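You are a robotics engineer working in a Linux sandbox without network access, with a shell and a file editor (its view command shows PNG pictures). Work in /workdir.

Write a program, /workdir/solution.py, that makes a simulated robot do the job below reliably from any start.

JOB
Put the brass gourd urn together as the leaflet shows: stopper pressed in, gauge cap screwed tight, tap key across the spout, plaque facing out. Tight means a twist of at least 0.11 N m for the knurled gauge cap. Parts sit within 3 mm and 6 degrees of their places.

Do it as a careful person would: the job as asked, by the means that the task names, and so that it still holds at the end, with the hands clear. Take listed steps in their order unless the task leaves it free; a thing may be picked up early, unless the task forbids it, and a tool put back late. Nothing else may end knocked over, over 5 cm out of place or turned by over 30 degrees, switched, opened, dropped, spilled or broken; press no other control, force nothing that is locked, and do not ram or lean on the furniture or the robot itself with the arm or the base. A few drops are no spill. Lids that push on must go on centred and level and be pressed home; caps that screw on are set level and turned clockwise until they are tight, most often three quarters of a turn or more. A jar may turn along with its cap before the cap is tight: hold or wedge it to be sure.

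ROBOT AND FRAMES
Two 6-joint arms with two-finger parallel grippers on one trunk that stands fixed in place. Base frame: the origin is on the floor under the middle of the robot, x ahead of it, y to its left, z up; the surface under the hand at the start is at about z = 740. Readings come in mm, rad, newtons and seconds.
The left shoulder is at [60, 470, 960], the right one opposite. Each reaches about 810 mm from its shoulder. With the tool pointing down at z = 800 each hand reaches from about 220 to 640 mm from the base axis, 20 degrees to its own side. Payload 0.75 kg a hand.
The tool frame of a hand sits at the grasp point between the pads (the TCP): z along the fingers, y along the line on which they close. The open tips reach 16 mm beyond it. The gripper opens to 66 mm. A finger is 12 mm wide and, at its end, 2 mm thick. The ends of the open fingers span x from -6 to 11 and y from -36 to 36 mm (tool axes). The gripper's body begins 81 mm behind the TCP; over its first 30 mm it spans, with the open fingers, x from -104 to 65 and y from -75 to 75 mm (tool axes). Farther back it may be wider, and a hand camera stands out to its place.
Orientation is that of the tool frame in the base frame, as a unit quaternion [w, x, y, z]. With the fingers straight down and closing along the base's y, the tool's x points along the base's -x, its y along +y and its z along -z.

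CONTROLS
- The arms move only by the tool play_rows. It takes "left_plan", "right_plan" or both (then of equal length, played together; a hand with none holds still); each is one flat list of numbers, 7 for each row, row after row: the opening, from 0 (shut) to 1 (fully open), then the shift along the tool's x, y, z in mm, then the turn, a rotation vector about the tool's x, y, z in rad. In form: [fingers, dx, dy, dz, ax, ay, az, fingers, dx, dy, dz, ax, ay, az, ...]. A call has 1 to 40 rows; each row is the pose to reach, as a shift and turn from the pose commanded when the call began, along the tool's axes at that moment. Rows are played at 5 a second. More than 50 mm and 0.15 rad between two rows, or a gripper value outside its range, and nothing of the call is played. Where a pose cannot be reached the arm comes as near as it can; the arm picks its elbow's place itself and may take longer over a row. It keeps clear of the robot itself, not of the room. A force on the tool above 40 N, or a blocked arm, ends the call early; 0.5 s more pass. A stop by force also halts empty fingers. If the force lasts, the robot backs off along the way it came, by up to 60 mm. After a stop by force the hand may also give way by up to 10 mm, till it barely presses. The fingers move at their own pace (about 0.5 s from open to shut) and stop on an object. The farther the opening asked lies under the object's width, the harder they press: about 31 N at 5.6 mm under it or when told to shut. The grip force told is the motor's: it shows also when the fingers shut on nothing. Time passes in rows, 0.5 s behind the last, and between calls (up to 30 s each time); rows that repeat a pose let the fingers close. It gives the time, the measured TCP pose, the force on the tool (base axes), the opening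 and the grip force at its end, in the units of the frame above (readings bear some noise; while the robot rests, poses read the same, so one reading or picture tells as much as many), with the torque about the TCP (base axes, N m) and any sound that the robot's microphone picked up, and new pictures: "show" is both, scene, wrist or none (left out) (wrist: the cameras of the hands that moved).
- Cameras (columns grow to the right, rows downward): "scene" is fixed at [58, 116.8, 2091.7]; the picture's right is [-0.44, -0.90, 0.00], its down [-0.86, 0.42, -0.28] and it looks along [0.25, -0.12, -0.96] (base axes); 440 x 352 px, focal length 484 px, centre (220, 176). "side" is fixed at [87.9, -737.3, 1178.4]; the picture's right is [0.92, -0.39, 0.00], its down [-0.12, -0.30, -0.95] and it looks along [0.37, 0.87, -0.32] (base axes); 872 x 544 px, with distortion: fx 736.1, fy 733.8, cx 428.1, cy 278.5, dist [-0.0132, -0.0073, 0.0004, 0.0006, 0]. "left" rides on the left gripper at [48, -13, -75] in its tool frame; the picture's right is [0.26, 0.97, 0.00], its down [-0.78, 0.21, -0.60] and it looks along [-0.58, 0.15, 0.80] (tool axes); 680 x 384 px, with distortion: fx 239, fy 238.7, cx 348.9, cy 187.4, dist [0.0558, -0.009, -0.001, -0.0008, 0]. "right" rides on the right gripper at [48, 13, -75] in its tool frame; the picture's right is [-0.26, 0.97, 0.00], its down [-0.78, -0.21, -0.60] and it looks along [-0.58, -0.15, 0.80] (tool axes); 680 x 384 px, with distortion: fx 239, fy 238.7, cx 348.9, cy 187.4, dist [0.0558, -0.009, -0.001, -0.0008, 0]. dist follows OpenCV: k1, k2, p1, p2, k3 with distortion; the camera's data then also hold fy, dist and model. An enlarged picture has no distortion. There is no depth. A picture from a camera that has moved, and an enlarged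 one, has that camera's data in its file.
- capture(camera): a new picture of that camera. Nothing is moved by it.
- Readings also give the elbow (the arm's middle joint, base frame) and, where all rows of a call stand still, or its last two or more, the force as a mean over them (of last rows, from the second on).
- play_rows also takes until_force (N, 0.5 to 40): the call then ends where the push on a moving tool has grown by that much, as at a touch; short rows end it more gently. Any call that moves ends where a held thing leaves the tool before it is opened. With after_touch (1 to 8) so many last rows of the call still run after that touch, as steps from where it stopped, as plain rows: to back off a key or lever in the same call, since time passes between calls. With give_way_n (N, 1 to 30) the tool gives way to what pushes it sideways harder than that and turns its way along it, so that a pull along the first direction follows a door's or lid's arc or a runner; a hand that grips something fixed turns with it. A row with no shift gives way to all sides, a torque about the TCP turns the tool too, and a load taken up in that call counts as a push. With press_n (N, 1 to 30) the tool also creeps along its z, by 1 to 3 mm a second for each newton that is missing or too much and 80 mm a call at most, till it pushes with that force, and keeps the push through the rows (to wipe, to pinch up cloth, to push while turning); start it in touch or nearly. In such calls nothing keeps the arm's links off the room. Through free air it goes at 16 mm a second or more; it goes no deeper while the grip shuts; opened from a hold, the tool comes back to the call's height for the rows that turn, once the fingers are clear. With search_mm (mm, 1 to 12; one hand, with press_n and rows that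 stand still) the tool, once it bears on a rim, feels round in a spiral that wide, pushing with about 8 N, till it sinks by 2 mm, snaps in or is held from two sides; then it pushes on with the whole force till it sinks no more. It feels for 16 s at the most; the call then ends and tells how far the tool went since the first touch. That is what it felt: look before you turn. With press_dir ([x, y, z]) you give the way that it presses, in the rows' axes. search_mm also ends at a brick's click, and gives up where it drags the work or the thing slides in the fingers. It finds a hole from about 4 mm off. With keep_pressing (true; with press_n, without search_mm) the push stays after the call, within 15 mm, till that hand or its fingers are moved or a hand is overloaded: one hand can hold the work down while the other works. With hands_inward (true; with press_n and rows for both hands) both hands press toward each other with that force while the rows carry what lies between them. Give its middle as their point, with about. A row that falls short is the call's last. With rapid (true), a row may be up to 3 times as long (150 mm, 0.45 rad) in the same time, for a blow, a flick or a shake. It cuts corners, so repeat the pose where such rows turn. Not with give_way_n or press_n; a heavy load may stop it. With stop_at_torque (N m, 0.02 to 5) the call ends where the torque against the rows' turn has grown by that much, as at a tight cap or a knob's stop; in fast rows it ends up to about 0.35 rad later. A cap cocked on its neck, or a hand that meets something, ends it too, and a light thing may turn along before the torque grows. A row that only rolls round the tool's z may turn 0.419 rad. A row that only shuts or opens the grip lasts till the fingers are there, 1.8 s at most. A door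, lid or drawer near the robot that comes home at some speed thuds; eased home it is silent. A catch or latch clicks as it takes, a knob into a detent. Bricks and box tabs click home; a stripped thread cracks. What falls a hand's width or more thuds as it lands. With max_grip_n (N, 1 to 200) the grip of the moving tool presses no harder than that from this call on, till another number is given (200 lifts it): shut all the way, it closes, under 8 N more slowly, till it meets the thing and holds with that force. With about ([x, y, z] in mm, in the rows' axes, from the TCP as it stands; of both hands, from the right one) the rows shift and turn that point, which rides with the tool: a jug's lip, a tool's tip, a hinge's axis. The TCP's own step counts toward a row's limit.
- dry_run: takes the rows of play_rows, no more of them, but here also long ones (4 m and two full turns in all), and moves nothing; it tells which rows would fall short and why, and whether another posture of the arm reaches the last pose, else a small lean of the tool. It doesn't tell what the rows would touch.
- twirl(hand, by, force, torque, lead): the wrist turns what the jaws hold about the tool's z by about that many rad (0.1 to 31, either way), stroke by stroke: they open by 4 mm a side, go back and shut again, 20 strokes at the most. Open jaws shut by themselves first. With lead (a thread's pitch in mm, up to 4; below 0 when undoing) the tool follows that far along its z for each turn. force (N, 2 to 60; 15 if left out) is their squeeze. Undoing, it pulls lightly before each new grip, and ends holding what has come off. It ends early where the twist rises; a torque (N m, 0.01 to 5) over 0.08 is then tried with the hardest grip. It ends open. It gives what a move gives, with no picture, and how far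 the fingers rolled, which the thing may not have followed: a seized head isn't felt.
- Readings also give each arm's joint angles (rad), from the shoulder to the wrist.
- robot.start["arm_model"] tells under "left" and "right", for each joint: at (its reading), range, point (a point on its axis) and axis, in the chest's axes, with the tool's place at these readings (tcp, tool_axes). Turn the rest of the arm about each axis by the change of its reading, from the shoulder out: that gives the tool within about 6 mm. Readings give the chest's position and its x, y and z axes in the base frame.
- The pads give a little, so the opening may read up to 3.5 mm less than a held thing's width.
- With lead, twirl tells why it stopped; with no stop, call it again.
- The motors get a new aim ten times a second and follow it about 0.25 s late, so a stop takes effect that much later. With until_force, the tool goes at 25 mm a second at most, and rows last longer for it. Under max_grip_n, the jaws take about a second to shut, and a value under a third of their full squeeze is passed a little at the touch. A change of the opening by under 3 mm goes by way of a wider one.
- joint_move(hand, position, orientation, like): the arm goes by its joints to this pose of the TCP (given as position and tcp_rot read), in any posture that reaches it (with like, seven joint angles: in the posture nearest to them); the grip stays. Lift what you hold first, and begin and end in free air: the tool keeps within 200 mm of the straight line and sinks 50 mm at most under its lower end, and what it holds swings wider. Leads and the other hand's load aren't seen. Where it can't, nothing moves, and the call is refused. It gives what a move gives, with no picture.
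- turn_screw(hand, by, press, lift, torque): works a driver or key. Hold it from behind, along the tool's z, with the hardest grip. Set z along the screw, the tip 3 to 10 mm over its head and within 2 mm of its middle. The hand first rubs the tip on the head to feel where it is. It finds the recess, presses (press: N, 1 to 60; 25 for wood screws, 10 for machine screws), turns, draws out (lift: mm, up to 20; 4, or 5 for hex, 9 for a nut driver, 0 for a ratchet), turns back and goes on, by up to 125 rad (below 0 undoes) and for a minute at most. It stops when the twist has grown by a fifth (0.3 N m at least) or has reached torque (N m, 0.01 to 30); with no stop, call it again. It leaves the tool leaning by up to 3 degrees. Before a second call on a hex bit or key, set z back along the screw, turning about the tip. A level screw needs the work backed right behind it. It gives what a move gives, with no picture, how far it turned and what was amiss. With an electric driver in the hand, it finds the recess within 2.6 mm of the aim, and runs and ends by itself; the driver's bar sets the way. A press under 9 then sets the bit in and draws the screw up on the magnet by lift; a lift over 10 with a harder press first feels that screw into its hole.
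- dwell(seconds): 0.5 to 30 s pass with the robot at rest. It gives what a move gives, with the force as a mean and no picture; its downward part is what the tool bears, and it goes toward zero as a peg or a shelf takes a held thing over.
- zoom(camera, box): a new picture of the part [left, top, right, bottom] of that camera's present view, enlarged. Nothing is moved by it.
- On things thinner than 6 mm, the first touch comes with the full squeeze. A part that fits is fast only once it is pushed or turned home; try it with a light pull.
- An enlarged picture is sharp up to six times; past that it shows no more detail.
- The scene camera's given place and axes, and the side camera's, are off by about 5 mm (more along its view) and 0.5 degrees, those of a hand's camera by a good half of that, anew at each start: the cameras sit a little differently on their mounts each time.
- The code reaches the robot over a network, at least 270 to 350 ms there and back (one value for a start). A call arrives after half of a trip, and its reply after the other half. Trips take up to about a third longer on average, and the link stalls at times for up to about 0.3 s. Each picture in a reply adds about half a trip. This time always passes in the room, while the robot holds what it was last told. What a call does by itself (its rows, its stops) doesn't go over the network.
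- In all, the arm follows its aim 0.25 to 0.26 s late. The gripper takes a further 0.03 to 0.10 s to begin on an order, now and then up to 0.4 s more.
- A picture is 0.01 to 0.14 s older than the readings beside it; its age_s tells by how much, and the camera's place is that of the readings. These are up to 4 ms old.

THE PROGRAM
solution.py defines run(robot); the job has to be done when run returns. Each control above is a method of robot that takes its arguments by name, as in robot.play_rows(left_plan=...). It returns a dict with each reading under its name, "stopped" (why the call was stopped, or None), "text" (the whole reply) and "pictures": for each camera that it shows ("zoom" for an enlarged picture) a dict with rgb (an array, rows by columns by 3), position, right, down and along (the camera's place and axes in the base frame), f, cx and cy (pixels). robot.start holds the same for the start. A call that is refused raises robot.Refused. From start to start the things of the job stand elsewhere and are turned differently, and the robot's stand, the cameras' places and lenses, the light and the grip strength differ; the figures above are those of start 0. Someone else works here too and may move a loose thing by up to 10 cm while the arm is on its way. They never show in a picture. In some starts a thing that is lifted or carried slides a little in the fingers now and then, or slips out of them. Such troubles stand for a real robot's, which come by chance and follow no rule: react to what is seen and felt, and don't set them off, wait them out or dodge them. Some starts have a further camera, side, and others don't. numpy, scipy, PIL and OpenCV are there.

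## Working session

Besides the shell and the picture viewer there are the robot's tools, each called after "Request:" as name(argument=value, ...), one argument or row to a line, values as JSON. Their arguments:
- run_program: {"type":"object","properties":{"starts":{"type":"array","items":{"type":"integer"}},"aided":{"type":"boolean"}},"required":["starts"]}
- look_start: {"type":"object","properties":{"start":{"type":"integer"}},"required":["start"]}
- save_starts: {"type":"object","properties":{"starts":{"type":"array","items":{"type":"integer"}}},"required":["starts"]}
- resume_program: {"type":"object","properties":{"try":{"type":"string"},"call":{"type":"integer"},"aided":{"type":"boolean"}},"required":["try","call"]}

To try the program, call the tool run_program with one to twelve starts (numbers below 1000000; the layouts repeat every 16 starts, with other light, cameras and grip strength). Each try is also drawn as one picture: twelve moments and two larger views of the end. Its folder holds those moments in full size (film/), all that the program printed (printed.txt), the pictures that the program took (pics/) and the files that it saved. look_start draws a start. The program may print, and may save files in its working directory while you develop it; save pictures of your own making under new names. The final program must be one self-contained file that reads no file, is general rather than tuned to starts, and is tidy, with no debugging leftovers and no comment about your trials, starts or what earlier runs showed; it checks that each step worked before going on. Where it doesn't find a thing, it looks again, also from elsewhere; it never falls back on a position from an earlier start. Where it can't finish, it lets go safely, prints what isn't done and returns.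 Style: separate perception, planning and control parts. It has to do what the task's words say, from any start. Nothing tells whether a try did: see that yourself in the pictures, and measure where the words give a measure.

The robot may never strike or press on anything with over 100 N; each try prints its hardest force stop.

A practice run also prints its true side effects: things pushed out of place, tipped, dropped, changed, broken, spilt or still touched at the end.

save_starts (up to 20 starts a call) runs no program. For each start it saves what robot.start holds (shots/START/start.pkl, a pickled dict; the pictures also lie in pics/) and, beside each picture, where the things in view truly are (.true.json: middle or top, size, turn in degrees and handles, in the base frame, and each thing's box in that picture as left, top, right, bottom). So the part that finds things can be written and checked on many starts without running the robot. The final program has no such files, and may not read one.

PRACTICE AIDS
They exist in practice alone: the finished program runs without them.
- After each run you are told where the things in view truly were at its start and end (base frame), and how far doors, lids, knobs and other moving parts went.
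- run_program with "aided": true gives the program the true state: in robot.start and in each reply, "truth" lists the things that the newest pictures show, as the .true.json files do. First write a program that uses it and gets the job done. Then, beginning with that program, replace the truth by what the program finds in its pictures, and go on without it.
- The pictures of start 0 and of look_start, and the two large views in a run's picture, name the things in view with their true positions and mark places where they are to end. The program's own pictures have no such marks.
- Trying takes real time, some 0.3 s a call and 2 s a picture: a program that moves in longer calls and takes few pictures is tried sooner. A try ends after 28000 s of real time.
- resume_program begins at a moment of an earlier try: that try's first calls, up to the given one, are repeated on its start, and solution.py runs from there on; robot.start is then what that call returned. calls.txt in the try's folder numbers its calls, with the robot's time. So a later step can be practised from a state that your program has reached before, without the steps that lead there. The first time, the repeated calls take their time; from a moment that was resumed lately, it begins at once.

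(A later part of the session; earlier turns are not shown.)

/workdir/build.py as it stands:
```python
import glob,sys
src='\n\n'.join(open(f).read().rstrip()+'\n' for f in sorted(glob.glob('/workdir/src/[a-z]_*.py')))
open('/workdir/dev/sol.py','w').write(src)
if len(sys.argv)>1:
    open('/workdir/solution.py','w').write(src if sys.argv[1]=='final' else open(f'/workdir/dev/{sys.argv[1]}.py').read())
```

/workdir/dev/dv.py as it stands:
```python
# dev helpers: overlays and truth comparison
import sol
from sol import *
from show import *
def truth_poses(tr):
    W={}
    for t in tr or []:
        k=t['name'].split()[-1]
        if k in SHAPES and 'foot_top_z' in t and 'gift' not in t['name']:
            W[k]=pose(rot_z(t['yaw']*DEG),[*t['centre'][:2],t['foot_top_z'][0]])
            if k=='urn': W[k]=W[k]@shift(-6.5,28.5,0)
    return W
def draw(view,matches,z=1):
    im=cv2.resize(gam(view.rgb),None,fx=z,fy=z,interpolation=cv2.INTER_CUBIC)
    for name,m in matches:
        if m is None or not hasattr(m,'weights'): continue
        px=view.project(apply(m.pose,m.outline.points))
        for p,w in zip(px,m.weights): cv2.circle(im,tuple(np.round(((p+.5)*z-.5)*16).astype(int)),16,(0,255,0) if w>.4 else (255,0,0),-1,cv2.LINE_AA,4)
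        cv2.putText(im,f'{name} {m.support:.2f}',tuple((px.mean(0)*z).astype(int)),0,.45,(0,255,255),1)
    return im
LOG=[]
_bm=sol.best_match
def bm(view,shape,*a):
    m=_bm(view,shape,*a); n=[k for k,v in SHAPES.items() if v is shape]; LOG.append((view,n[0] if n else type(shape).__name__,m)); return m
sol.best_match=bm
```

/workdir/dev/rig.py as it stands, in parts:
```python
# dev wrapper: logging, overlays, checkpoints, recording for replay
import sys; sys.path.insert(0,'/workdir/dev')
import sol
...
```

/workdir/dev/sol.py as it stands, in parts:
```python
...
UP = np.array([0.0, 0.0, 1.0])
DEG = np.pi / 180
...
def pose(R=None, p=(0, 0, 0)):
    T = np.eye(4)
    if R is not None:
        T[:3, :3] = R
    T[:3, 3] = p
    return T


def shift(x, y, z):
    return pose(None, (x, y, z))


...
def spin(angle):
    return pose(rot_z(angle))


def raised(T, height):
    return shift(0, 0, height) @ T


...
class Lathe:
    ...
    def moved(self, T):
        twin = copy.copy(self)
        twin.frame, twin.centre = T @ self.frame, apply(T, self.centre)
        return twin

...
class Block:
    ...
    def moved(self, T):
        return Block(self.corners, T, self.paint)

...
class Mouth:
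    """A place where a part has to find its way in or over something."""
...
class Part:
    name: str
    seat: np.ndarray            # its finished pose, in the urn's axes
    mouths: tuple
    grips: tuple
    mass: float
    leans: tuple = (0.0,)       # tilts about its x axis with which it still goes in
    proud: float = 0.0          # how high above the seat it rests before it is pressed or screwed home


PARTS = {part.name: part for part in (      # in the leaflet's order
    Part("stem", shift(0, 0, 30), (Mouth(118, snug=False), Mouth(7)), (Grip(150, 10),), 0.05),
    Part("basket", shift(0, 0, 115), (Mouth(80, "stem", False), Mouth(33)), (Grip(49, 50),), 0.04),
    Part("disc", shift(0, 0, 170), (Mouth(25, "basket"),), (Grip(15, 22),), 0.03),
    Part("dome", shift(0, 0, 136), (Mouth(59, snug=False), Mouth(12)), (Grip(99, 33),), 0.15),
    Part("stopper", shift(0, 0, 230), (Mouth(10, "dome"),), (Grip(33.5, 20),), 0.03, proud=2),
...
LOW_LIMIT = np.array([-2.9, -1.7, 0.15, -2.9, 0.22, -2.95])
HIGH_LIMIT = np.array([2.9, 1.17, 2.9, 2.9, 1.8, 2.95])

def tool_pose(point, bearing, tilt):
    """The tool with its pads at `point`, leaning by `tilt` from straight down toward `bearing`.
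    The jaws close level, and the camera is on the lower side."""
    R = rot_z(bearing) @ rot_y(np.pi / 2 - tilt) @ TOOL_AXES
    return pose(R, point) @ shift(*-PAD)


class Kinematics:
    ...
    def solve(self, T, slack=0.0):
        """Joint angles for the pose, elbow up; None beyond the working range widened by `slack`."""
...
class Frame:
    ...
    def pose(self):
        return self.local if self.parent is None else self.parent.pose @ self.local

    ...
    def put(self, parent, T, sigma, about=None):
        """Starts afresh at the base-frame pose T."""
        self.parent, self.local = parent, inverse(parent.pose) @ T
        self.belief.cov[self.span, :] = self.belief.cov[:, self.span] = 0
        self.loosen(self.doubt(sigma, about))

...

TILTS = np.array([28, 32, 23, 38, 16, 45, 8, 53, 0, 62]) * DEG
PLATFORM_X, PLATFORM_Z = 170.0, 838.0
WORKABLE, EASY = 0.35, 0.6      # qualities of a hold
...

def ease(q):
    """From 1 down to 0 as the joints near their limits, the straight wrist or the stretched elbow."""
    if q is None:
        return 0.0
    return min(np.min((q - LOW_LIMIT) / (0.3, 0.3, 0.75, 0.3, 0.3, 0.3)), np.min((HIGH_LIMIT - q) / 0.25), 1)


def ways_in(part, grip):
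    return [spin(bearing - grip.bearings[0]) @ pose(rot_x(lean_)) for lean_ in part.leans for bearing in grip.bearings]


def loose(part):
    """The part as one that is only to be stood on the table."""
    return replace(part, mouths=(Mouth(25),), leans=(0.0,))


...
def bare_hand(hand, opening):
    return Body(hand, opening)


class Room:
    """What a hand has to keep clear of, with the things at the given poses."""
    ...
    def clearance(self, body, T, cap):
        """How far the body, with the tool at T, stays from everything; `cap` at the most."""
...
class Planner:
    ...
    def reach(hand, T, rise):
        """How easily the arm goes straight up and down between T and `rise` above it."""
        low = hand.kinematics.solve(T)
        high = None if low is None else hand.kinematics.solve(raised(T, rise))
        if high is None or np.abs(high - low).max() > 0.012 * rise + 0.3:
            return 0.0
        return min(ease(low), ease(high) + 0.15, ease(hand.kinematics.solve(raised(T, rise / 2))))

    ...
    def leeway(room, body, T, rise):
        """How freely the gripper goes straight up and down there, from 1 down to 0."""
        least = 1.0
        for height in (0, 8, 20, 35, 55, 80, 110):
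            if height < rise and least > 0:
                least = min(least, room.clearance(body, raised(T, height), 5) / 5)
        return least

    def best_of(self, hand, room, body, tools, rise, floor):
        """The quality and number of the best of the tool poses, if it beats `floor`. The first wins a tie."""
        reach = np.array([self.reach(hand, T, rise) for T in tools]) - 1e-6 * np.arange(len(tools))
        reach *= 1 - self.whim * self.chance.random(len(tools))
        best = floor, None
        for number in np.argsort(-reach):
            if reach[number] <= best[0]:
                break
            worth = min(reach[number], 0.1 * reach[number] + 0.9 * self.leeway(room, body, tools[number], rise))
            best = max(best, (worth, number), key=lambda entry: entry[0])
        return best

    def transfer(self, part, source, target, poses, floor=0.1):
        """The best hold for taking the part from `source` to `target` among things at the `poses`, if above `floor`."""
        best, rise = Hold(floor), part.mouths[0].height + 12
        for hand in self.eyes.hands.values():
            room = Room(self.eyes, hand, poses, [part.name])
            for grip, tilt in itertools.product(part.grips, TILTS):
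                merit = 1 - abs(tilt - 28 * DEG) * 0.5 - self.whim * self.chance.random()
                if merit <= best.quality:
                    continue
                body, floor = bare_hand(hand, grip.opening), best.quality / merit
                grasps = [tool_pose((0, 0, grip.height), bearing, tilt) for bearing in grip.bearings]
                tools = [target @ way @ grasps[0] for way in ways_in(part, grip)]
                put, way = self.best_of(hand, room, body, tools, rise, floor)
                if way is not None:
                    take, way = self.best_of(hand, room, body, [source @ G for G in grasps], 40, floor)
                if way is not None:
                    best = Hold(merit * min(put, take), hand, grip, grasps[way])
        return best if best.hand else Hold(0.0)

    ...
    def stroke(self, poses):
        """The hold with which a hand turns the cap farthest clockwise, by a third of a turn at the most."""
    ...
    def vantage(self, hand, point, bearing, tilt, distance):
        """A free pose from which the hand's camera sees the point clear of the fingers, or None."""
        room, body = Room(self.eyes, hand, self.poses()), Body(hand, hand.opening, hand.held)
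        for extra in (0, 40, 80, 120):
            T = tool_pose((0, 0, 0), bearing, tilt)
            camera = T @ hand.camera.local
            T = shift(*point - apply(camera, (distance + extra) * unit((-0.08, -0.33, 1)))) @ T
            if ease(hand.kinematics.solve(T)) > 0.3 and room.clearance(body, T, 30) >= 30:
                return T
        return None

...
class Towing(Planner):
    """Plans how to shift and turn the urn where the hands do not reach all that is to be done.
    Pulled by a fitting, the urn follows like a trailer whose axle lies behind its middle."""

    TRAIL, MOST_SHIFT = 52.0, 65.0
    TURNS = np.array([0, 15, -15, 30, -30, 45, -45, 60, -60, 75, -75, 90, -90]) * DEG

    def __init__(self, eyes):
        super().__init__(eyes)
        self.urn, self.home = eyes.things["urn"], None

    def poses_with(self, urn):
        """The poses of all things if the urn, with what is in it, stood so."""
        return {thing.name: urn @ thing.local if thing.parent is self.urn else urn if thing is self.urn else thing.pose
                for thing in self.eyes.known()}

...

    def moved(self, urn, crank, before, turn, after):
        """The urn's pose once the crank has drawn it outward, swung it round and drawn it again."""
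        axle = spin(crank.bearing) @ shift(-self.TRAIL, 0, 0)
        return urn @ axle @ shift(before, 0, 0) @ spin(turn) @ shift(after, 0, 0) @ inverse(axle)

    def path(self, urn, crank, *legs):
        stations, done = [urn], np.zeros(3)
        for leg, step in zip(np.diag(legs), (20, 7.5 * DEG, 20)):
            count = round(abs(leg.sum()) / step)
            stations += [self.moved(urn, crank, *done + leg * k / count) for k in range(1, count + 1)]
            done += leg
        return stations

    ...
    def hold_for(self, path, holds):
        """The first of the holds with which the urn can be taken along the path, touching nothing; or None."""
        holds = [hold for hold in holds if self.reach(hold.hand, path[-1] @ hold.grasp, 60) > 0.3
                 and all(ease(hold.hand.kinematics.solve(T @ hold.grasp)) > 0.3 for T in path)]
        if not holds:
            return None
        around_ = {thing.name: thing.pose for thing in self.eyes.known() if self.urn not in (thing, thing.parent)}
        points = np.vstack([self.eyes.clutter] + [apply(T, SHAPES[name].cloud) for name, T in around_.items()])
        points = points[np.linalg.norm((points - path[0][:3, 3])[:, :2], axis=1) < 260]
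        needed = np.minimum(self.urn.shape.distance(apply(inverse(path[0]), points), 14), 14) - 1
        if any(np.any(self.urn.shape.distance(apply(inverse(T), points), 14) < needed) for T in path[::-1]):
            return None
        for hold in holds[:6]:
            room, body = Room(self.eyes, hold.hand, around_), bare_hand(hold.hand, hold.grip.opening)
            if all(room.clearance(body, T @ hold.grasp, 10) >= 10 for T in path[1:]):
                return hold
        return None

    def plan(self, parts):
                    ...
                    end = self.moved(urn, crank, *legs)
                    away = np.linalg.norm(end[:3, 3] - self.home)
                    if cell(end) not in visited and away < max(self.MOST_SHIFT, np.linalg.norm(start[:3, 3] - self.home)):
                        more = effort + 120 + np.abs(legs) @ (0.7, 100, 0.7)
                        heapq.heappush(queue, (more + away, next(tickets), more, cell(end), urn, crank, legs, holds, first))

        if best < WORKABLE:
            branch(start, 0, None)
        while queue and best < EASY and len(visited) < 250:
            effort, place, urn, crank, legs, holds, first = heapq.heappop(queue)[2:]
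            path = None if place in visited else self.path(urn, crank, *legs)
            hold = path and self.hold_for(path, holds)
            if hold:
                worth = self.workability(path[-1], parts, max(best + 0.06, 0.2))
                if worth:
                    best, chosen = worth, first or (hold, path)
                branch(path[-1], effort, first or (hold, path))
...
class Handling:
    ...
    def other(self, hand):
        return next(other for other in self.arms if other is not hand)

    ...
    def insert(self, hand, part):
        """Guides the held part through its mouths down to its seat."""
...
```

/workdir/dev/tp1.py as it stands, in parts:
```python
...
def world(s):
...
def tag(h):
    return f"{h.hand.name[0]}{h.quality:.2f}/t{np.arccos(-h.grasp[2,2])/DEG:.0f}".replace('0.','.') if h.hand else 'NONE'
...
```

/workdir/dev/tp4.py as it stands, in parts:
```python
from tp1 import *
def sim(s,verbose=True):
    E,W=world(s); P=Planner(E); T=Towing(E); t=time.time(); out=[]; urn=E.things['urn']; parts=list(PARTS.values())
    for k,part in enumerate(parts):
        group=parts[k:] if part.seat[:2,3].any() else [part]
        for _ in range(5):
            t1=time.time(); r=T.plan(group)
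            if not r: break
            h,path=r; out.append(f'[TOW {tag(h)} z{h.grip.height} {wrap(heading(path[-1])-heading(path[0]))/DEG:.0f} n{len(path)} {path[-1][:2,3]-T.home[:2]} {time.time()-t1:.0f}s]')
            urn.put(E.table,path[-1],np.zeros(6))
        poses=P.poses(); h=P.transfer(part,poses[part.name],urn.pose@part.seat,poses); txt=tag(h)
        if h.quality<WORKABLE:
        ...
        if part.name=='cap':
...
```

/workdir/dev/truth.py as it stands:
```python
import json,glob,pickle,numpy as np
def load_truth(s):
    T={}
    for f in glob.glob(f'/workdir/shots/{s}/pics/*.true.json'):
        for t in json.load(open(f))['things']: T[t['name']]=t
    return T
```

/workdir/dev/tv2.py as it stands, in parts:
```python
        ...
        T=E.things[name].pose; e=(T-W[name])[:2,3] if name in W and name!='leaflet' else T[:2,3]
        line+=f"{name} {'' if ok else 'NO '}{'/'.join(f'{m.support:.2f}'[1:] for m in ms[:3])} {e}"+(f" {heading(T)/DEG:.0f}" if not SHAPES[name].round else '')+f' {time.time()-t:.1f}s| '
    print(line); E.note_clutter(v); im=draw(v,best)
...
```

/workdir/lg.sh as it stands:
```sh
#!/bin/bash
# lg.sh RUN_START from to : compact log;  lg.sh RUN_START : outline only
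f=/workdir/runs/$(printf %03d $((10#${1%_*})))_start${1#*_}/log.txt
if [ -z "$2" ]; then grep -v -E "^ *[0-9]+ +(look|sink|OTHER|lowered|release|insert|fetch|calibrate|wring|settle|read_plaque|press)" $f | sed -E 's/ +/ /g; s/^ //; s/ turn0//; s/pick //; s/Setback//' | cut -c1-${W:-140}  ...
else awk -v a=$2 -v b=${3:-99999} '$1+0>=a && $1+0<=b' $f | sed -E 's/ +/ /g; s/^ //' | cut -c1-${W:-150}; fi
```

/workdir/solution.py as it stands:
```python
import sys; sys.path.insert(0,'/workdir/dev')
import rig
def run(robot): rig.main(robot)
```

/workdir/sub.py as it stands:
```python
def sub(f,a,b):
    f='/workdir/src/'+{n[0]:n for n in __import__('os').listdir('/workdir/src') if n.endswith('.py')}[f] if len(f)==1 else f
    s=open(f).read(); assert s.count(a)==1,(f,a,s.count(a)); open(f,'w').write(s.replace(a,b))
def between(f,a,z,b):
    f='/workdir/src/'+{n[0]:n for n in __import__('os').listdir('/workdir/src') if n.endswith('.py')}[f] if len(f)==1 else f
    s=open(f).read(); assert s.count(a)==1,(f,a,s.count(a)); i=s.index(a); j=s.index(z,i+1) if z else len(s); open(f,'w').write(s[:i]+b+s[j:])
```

```bash
cd /workdir && ./lg.sh 37_4 | cut -c1-1800; grep -n "4 " /dev/null; ls shots/4/pics
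```

```text
4 survey|29 urn_turn 25|29 turn_urn 0.43|49 stem left q0.97 tilt32|115 DONE stem seat[0.2 0.8 0.6][0 0] e[0.3 0.1 1.1]|115 basket left q1.00 tilt28|166 DONE basket seat[1.3 1.1 -0.1][0 0] e[-0. 0.9 0.4]|166 disc left q0.96 tilt28|211 DONE disc seat[1.5 1. 0.1][0 0] e[1. 0.7 0.6]|211 dome right q0.91 tilt38|277 DONE dome seat[0.7 0.3 -0.1][0 0] e[0.7 -0. -0.1]|277 stopper right q0.91 tilt38|310 EXTRA {'heard': 'snap'}|315 DONE stopper seat[-0.1 -0.3 0.4][0 0] e[0.2 0.3 -0.3]|315 key right q1.00 tilt28|341 !! ('the urn is not where it should be')|341 free_hands|344 survey|360 find urn True [468. 21.5 740.] 0.72 0.82 0.82 0.75 0.70|360 above leaflet.79 urn.32 rack.94 stand.72 cap.82 tube.82 plaque.75 Shape.70|384 DONE key seat[-0. 0.7 -0.1][0 0 0] e[0.4 0.6 -0.9]|384 tube right q0.91 tilt32|432 DONE tube seat[0.8 -0.2 0.4][0 0] e[-1.3 -1.7 0.6]|432 !! ('no hand can fit the cap')|432 free_hands|434 survey|450 above leaflet.78 urn.72 rack.95 stand.72 cap.81 plaque.75|450 !! ('no hand can fit the cap')|450 free_hands|452 survey|466 above leaflet.78 urn.73 rack.95 stand.73 cap.83 plaque.74|466 !! ('no hand can fit the cap')|466 free_hands|468 survey|482 above leaflet.79 urn.72 rack.95 stand.72 cap.83 plaque.74|482 !! ('no hand can fit the cap')|482 dev stop|482 end sim 673.3 real 856 setbacks 5 left ['cap', 'plaque']
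000_left.json
000_left.png
000_left.true.json
000_right.json
000_right.png
000_right.true.json
000_scene.json
000_scene.png
000_scene.true.json
000_side.json
000_side.png
000_side.true.json
```

```bash
cd /workdir/dev && cat > /tmp/t.py <<'E'
import sys; sys.path.insert(0,'/workdir/dev')
from tp1 import *
import sol
np.set_printoptions(precision=2)
E,W=world(4); P=Planner(E); T=Towing(E); urn=E.things['urn']; parts=list(PARTS.values())
for p in parts[:5]: E.things[p.name].put(urn,urn.pose@p.seat,np.zeros(6))
poses=P.poses(); c=poses['cap'][:3,3]
for hand in E.hands.values():
  room=Room(E,hand,poses,['cap']); body=bare_hand(hand,43); d=c-hand.kinematics.shoulder; b0=np.arctan2(d[1],d[0])
  for tilt in (40,44,48,52,58,66):
    row=[]
    for db in (-40,-30,-20,-10,0,10,20,30,40):
        X=tool_pose(c+28*UP,b0+db*DEG,tilt*DEG); q=hand.kinematics.solve(X,slack=.3)
        row.append('      -      ' if q is None else f'{q[2]:.2f}/{q[4]:.2f}/{room.clearance(body,X,9):3.0f}'.replace('0.','.').rjust(13))
    print(hand.name[0],tilt,*row)
m=E.robot.start['arm_model']['left']; print([(j['range']) for j in m['joints']] if 'joints' in m else m)
E
OMP_NUM_THREADS=1 timeout 300 python /tmp/t.py
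```

```text
l 40       -             -             -         .44/.72/-21   .50/.67/-20   .44/.72/-24       -             -             -      
l 44       -             -         .50/.69/-16   .64/.54/-22   .68/.49/-23   .64/.54/-23   .50/.69/-24       -             -      
l 48       -         .34/.81/ -5   .65/.56/-19   .76/.41/-25   .79/.34/-24   .76/.41/-21   .65/.56/-23   .34/.81/-22       -      
l 52       -         .52/.70/ -5   .75/.47/-20   .85/.30/-25   .88/.21/-24   .85/.30/-25   .75/.47/-22   .52/.70/-22       -      
l 58       -         .66/.63/ -5   .85/.40/-20   .95/.20/-24   .98/.02/-24   .95/.20/-25   .85/.40/-24   .66/.63/-23       -      
l 66       -         .75/.62/ -5   .93/.43/-20  1.03/.28/-24  1.06/.21/-23  1.03/.28/-26   .93/.43/-25   .75/.62/-25       -      
r 40       -             -             -             -             -             -             -             -             -      
r 44       -             -             -         .36/.68/-24   .44/.61/-24   .36/.68/-15       -             -             -      
r 48       -             -         .38/.67/-24   .58/.49/-23   .63/.43/-23   .58/.49/-17   .38/.67/ -3       -             -      
r 52       -             -         .56/.54/-24   .70/.36/-23   .74/.28/-23   .70/.36/-17   .56/.54/ -2       -             -      
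r 58       -         .41/.69/-24   .70/.43/-25   .82/.22/-22   .86/.09/-23   .82/.22/-16   .70/.43/ -3   .41/.69/  9       -      
r 66       -         .56/.63/-24   .80/.42/-26   .92/.24/-25   .95/.15/-25   .92/.24/-16   .80/.42/ -2   .56/.63/  0       -      
{'at': [0.90792, 0.30735, 0.0, 1.3467, 0.00035, 1.50988, 0.90286], 'range': [[-3.05433, 3.05433], [-1.81514, 1.22173], [0.0, 0.0], [0.03491, 3.10669], [-3.05433, 3.05433], [-1.8326, 2.19911], [-3.05433, 3.05433]], 'point': [[60.0, 470.0, -48.1], [60.0, 470.0, 0.0], [60.0, 470.0, 0.0], [150.8, 353.7, 267.9], [273.4, 196.6, 251.3], [334.7, 118.1, 243.0], [333.3, 119.9, 138.3]], 'axis': [[0.0, 0.0, -1.0], [0.7883, 0.6153, 0.0], [0.0, 0.0, 0.0], [0.7883, 0.6153, 0.0], [-0.6132, 0.7855, 0.0831], [0.7882, 0.6154, -0.0003], [0.014, -0.0174, 0.9998]], 'slides': [False, False, False, False, False, False, False], 'tcp': [332.0, 121.5, 43.3], 'tool_axes': [[-0.9999, 0.0042, 0.0132], [0.0045, 0.9998, 0.0173], [-0.0132, 0.0174, -0.9998]]}
```

View /workdir/shots/4/pics/000_side.png

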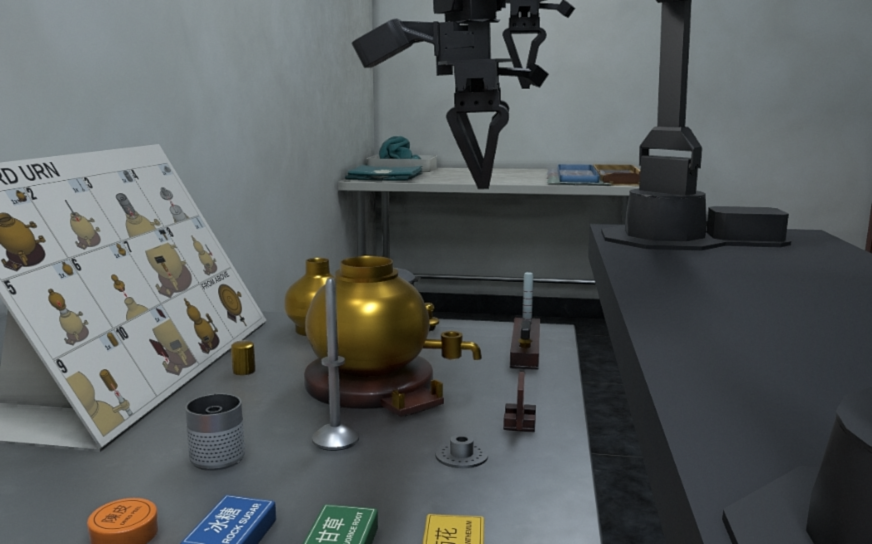

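```bash
cd /workdir && cat > /tmp/ed.py <<'E'
import sys; sys.path.insert(0,'/workdir')
from sub import *
import re
sub('c','HIGH_LIMIT = np.array([2.9, 1.17, 2.9, 2.9, 1.8, 2.95])','HIGH_LIMIT = np.array([2.9, 1.21, 2.9, 2.9, 1.8, 2.95])')
between('g','def ease(q):','def ways_in','''def ease(hand, q):
    """From 1 down to 0 as the joints near their limits, the straight wrist or the stretched elbow."""
    if q is None:
        return 0.0
    return min(np.min((q - LOW_LIMIT) / (0.3, 0.3, 0.75, 0.3, 0.3, 0.3)),
               np.min((HIGH_LIMIT - q + hand.errors[:6]) / (0.25, 0.1, 0.25, 0.25, 0.25, 0.25)), 1)


''')
sub('g','return min(ease(low), ease(high) + 0.15, ease(hand.kinematics.solve(raised(T, rise / 2))))','return min(ease(hand, low), ease(hand, high) + 0.15, ease(hand, hand.kinematics.solve(raised(T, rise / 2))))')
sub('g','if ease(hand.kinematics.solve(T)) > 0.3 and','if ease(hand, hand.kinematics.solve(T)) > 0.3 and')
sub('g','all(ease(hold.hand.kinematics.solve(T @ hold.grasp)) > 0.3 for T in path)','all(ease(hold.hand, hold.hand.kinematics.solve(T @ hold.grasp)) > 0.3 for T in path)')
sub('g','self.urn, self.home = eyes.things["urn"], None','self.urn, self.home, self.hardest = eyes.things["urn"], None, None')
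between('g','        least = 1.0\n        for count, part in reversed','    def moved(self, urn','''        least = 1.0
        for part in sorted(parts, key=lambda part: part is not self.hardest):
            earlier = parts[:parts.index(part)]
            T = urn @ spin(self.CAP_DRAG * (PARTS["cap"] in earlier))
            poses = {**self.poses_with(T), **{other.name: T @ other.seat for other in earlier}}
            source, seat = poses[part.name], T @ part.seat
            put = self.transfer(part, seat, seat, poses, floor).quality
            direct = put and self.transfer(part, source, seat, poses, floor).quality
            if put and direct < min(EASY, least):
                direct = max(direct, 0.8 * min(put, self.transfer(loose(part), source, source, poses, floor).quality))
            least = min(least, direct)
            if part.name == "cap" and least > floor:
                least = min(least, self.stroke({**poses, "cap": seat}).quality)
            if least <= floor:
                self.hardest = part
                return 0.0
        return least

''')
sub('g','    TRAIL, MOST_SHIFT = 52.0, 65.0\n','    TRAIL, MOST_SHIFT = 52.0, 65.0\n    CAP_DRAG = -11 * DEG        # the urn turns along as the cap comes tight\n')
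sub('g','len(visited) < 250','len(visited) < 200')
E
python /tmp/ed.py && python build.py t_run; cd dev && (OMP_NUM_THREADS=1 timeout 550 python tp4.py 0 1 2 3 5 6 7 4 > /tmp/a.txt 2>&1 & OMP_NUM_THREADS=1 timeout 550 python tp4.py 8 9 10 11 12 13 15 14 > /tmp/b.txt 2>&1; wait); cat /tmp/a.txt /tmp/b.txt
```

```text
L0 l.92/t32 l1.00/t28 l.96/t28 r.91/t38 r.91/t38 [TOW l.93/t56 z59 30 n5 [-26.4  -5.1] 8s] l.87/t23 r1.00/t28 r1.00/t28 -120 l.85/t28 12s
L1 l.93/t32 l1.00/t28 l.96/t28 r.78/t53 l.97/t32 [TOW r.94/t28 z51 -45 n7 [-36.8  15.2] 15s] r1.00/t28 r.91/t38 r.91/t38 -40 l1.00/t28 19s
L2 l.97/t32 l1.00/t28 l.96/t28 r.85/t45 l1.00/t28 r1.00/t28 r1.00/t28 r1.00/t28 -50 l.50/t53 6s
L3 r1.00/t28 l.91/t38 r.96/t28 r1.00/t28 r1.00/t28 r1.00/t28 r1.00/t28 r1.00/t28 -120 l.54/t28 7s
L5 l.81/t45 l.85/t45 l.87/t38 r.89/t38 r.91/t38 r1.00/t28 r1.00/t28 r1.00/t28 -90 l.58/t28 5s
L6 l.97/t32 l1.00/t28 l.96/t28 r.78/t53 r.78/t53 [TOW r.93/t28 z109 -30 n5 [-26.9  -0.5] 8s] l.95/t32 r1.00/t28 r1.00/t28 -110 l.85/t45 15s
L7 l.78/t53 l.85/t45 r.86/t38 r.80/t45 r.82/t45 r.96/t32 r1.00/t28 r1.00/t28 -100 l.94/t28 4s
L8 l.91/t38 l.97/t32 l.96/t28 r1.00/t28 r1.00/t28 [TOW r1.00/t42 z109 15 n3 [13.   3.9] 6s] r1.00/t28 r1.00/t28 r1.00/t28 -80 l.63/t28 11s
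L9 l.97/t28 l1.00/t28 l.96/t28 l.79/t45 l1.00/t28 [TOW l.92/t42 z59 30 n5 [-24.8 -10.5] 6s] l.87/t23 l1.00/t28 l1.00/t28 -120 l.91/t38 9s
L10 r.81/t45 r1.00/t28 r.96/t28 r1.00/t28 r.99/t28 r1.00/t28 r1.00/t28 r1.00/t28 -120 l.58/t28 7s
L11 l.91/t38 l.97/t28 l.96/t28 r.97/t32 r.97/t32 [TOW l.99/t56 z59 30 n5 [-26.  -7.] 6s] l.87/t23 r1.00/t28 r1.00/t28 -120 l1.00/t28 12s
L12 l1.00/t28 l1.00/t28 l.96/t28 NONE(relay 0.58) l.89/t38 l1.00/t28 r.91/t38 r.91/t38 -80 l.69/t45 6s
L13 l.97/t32 l1.00/t28 l.96/t28 r.97/t32 r.85/t45 l1.00/t28 r1.00/t28 r1.00/t28 -120 l.47/t53 6s
L15 l.97/t32 l1.00/t28 l.96/t28 r.70/t62 l.97/t32 l1.00/t28 r1.00/t28 r1.00/t28 -100 l.78/t53 5s
L14 l1.00/t28 l1.00/t28 l.96/t28 r.92/t32 r.96/t32 [TOW l.94/t28 z109 90 n15 [-11.1 -52.2] 75s] [TOW l1.00/t42 z59 15 n5 [-25.2 -14.2] 6s] l.91/t28 r1.00/t28 r1.00/t28 -120 l.94/t28 86s
```

```bash
cd /workdir/dev && cat > /tmp/t.py <<'E'
import sys; sys.path.insert(0,'/workdir/dev')
from tp1 import *
E,W=world(4); P=Planner(E); T=Towing(E); urn=E.things['urn']; parts=list(PARTS.values())
cap=PARTS['cap']
for stage in (0,7):
  for p in parts[:stage]: E.things[p.name].put(urn,urn.pose@p.seat,np.zeros(6))
  for dx,dy in ((0,0),(-30,0),(-60,0),(0,40),(0,-40),(0,65),(0,-65),(-40,40),(-40,-40)):
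    U=shift(dx,dy,0)@urn.pose; poses=T.poses_with(U); t=time.time()
    print(stage,dx,dy,'take',tag(T.transfer(loose(cap),poses['cap'],poses['cap'],poses)),'direct',tag(T.transfer(cap,poses['cap'],U@cap.seat,poses)),f'{time.time()-t:.1f}s')
poses={k:v for k,v in T.poses_with(shift(-300,0,0)@urn.pose).items() if k in('cap','leaflet')}
print('alone',tag(T.transfer(loose(cap),poses['cap'],poses['cap'],poses)))
c=poses['cap'][:3,3]; np.set_printoptions(precision=2)
for hand in E.hands.values():
  d=c-hand.kinematics.shoulder; b0=np.arctan2(d[1],d[0])
  for tilt in (45,48,53,58,62):
    row=[]
    for db in (-20,-15,-10,0,10,15,20):
        X=tool_pose(c+28*UP,b0+db*DEG,tilt*DEG); q=hand.kinematics.solve(X,slack=.3)
        row.append('      -      ' if q is None else f'{q[1]:.2f}/{P.reach(hand,X,40):.2f}'.replace('0.','.').rjust(13))
    print(hand.name[0],tilt,*row)
E
OMP_NUM_THREADS=1 timeout 300 python /tmp/t.py
```

```text
0 0 0 take NONE direct NONE 0.2s
0 -30 0 take l.23/t62 direct l.23/t62 0.2s
0 -60 0 take l.23/t62 direct l.23/t62 0.2s
0 0 40 take NONE direct NONE 0.2s
0 0 -40 take NONE direct NONE 0.2s
0 0 65 take NONE direct NONE 0.2s
0 0 -65 take l.23/t62 direct l.23/t62 0.3s
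0 -40 40 take l.23/t62 direct l.23/t62 0.3s
0 -40 -40 take l.23/t62 direct l.23/t62 0.3s
7 0 0 take NONE direct NONE 0.4s
7 -30 0 take l.23/t62 direct l.23/t62 0.5s
7 -60 0 take l.23/t62 direct l.23/t62 0.6s
7 0 40 take NONE direct NONE 0.4s
7 0 -40 take NONE direct NONE 0.4s
7 0 65 take NONE direct NONE 0.5s
7 0 -65 take l.23/t62 direct NONE 0.4s
7 -40 40 take l.23/t62 direct l.23/t62 0.6s
7 -40 -40 take l.23/t62 direct NONE 0.5s
alone l.23/t62
l 45      1.27/.00      1.24/.00      1.21/.00      1.19/.17      1.21/.00      1.24/.00      1.27/.00
l 48      1.24/.00      1.20/.06      1.18/.28      1.17/.41      1.18/.28      1.20/.06      1.24/.00
l 53      1.20/.07      1.17/.36      1.15/.17      1.14/.00      1.15/.17      1.17/.36      1.20/.07
l 58      1.19/.21      1.16/.27      1.14/.00      1.13/.00      1.14/.00      1.16/.27      1.19/.21
l 62      1.19/.21      1.16/.28      1.14/.00      1.13/.00      1.14/.00      1.16/.28      1.19/.21
r 45       -            1.39/.00      1.33/.00      1.29/.00      1.33/.00      1.39/.00       -      
r 48      1.37/.00      1.30/.00      1.27/.00      1.25/.00      1.27/.00      1.30/.00      1.37/.00
r 53      1.29/.00      1.25/.00      1.22/.00      1.20/.07      1.22/.00      1.25/.00      1.29/.00
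r 58      1.26/.00      1.22/.00      1.20/.02      1.19/.00      1.20/.02      1.22/.00      1.26/.00
r 62      1.25/.00      1.22/.00      1.20/.00      1.18/.00      1.20/.00      1.22/.00      1.25/.00
```

```bash
cd /workdir && cat > /tmp/ed.py <<'E'
import sys; sys.path.insert(0,'/workdir')
from sub import *
sub('g','TILTS = np.array([28, 32, 23, 38, 16, 45, 8, 53, 0, 62]) * DEG','TILTS = np.array([28, 32, 23, 38, 16, 45, 8, 49, 53, 0, 58, 63]) * DEG')
sub('g','''    def best_of(self, hand, room, body, tools, rise, floor):
        """The quality and number of the best of the tool poses, if it beats `floor`. The first wins a tie."""
        reach = np.array([self.reach(hand, T, rise) for T in tools]) - 1e-6 * np.arange(len(tools))
''','''    def best_of(self, hand, room, body, tools, rise, floor, exact=True):
        """The quality and number of the best of the tool poses, if it beats `floor`. The first wins a tie.
        Work that need not be `exact` suffers less from an awkward posture."""
        reach = np.array([max(self.reach(hand, T, rise), 0) ** (1 if exact else 0.5) for T in tools])
        reach -= 1e-6 * np.arange(len(tools))
''')
sub('g','put, way = self.best_of(hand, room, body, tools, rise, floor)','put, way = self.best_of(hand, room, body, tools, rise, floor, part.exact)')
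sub('g','[source @ G for G in grasps], 40, floor)','[source @ G for G in grasps], 40, floor, False)')
sub('g','return replace(part, mouths=(Mouth(25),), leans=(0.0,))','return replace(part, mouths=(Mouth(25),), leans=(0.0,), exact=False)')
sub('b','''before it is pressed or screwed home
''','''before it is pressed or screwed home
    exact: bool = True
''')
E
python /tmp/ed.py && python build.py t_run; cd dev && (OMP_NUM_THREADS=1 timeout 280 python tp4.py 4 > /tmp/a.txt 2>&1 & OMP_NUM_THREADS=1 timeout 280 python tp4.py 12 9 2 13 15 1 > /tmp/b.txt 2>&1; wait); cat /tmp/a.txt /tmp/b.txt
```

```text
Traceback (most recent call last):
  File "/workdir/dev/tp4.py", line 20, in <module>
    for s in map(int,sys.argv[1:]): sim(s)
                                    ~~~^^^
  File "/workdir/dev/tp4.py", line 7, in sim
    t1=time.time(); r=T.plan(group)
                      ~~~~~~^^^^^^^
  File "/workdir/dev/sol.py", line 1694, in plan
    best, chosen = self.workability(start, parts, 0.1), None
                   ~~~~~~~~~~~~~~~~^^^^^^^^^^^^^^^^^^^
  File "/workdir/dev/sol.py", line 1632, in workability
    put = self.transfer(part, seat, seat, poses, floor).quality
          ~~~~~~~~~~~~~^^^^^^^^^^^^^^^^^^^^^^^^^^^^^^^^
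  File "/workdir/dev/sol.py", line 1476, in transfer
    put, way = self.best_of(hand, room, body, tools, rise, floor, part.exact)
               ~~~~~~~~~~~~^^^^^^^^^^^^^^^^^^^^^^^^^^^^^^^^^^^^^^^^^^^^^^^^^^
  File "/workdir/dev/sol.py", line 1454, in best_of
    reach -= 1e-6 * np.arange(len(tools))
numpy._core._exceptions._UFuncOutputCastingError: Cannot cast ufunc 'subtract' output from dtype('float64') to dtype('int64') with casting rule 'same_kind'
Traceback (most recent call last):
  File "/workdir/dev/tp4.py", line 20, in <module>
    for s in map(int,sys.argv[1:]): sim(s)
                                    ~~~^^^
  File "/workdir/dev/tp4.py", line 7, in sim
    t1=time.time(); r=T.plan(group)
                      ~~~~~~^^^^^^^
  File "/workdir/dev/sol.py", line 1694, in plan
    best, chosen = self.workability(start, parts, 0.1), None
                   ~~~~~~~~~~~~~~~~^^^^^^^^^^^^^^^^^^^
  File "/workdir/dev/sol.py", line 1632, in workability
    put = self.transfer(part, seat, seat, poses, floor).quality
          ~~~~~~~~~~~~~^^^^^^^^^^^^^^^^^^^^^^^^^^^^^^^^
  File "/workdir/dev/sol.py", line 1476, in transfer
    put, way = self.best_of(hand, room, body, tools, rise, floor, part.exact)
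               ~~~~~~~~~~~~^^^^^^^^^^^^^^^^^^^^^^^^^^^^^^^^^^^^^^^^^^^^^^^^^^
  File "/workdir/dev/sol.py", line 1454, in best_of
    reach -= 1e-6 * np.arange(len(tools))
numpy._core._exceptions._UFuncOutputCastingError: Cannot cast ufunc 'subtract' output from dtype('float64') to dtype('int64') with casting rule 'same_kind'
```

```bash
cd /workdir && cat > /tmp/ed.py <<'E'
import sys; sys.path.insert(0,'/workdir')
from sub import *
sub('g','''        reach = np.array([max(self.reach(hand, T, rise), 0) ** (1 if exact else 0.5) for T in tools])
''','''        reach = np.maximum([self.reach(hand, T, rise) for T in tools], 0.0) ** (1 if exact else 0.5)
''')
E
python /tmp/ed.py && python build.py t_run; cd dev && (OMP_NUM_THREADS=1 timeout 280 python tp4.py 4 > /tmp/a.txt 2>&1 & OMP_NUM_THREADS=1 timeout 280 python tp4.py 12 9 2 13 15 1 > /tmp/b.txt 2>&1; wait); cat /tmp/a.txt /tmp/b.txt
```

```text
L4 l1.00/t28 l1.00/t28 l.96/t28 r.91/t38 r.91/t38 [TOW r.98/t28 z109 -45 n9 [-36.8 -24.8] 211s] l.87/t23 r1.00/t28 l.52/t49 -120 l1.00/t28 219s
L12 l1.00/t28 l1.00/t28 l.96/t28 NONE(relay 0.67) l.90/t38 l1.00/t28 r.91/t38 r.91/t38 -80 l.79/t49 8s
L9 l.97/t28 l1.00/t28 l.96/t28 l.82/t45 l1.00/t28 [TOW l1.00/t42 z59 30 n5 [-24.8 -10.5] 6s] l.87/t23 l1.00/t28 l1.00/t28 -120 l.93/t32 10s
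L2 l.97/t32 l1.00/t28 l.96/t28 r.85/t45 l1.00/t28 r1.00/t28 r1.00/t28 r1.00/t28 -50 l.50/t53 7s
L13 l.97/t32 l1.00/t28 l.96/t28 r.97/t32 r.86/t38 l1.00/t28 r1.00/t28 r1.00/t28 -120 l.47/t53 9s
L15 l.97/t32 l1.00/t28 l.96/t28 r.69/t63 l.97/t32 l1.00/t28 r1.00/t28 r1.00/t28 -100 l.78/t53 7s
L1 l.93/t32 l1.00/t28 l.96/t28 r.82/t49 l.97/t32 [TOW r.98/t28 z51 -45 n7 [-36.8  15.2] 19s] r1.00/t28 r.91/t38 r.91/t38 -40 l1.00/t28 26s
```

```bash
cd /workdir && cat > /tmp/ed.py <<'E'
import sys; sys.path.insert(0,'/workdir')
from sub import *
sub('g','while queue and best < EASY and len(visited) < 200:','while queue and best < EASY - 0.003 * len(visited):      # the longer the search, the less it asks')
E
python /tmp/ed.py && python build.py t_run; cd dev && OMP_NUM_THREADS=1 timeout 280 python tp4.py 4
```

```text
L4 l1.00/t28 l1.00/t28 l.96/t28 r.91/t38 r.91/t38 [TOW r.98/t28 z109 -45 n9 [-36.8 -24.8] 47s] l.87/t23 r1.00/t28 l.52/t49 -120 l1.00/t28 54s
```

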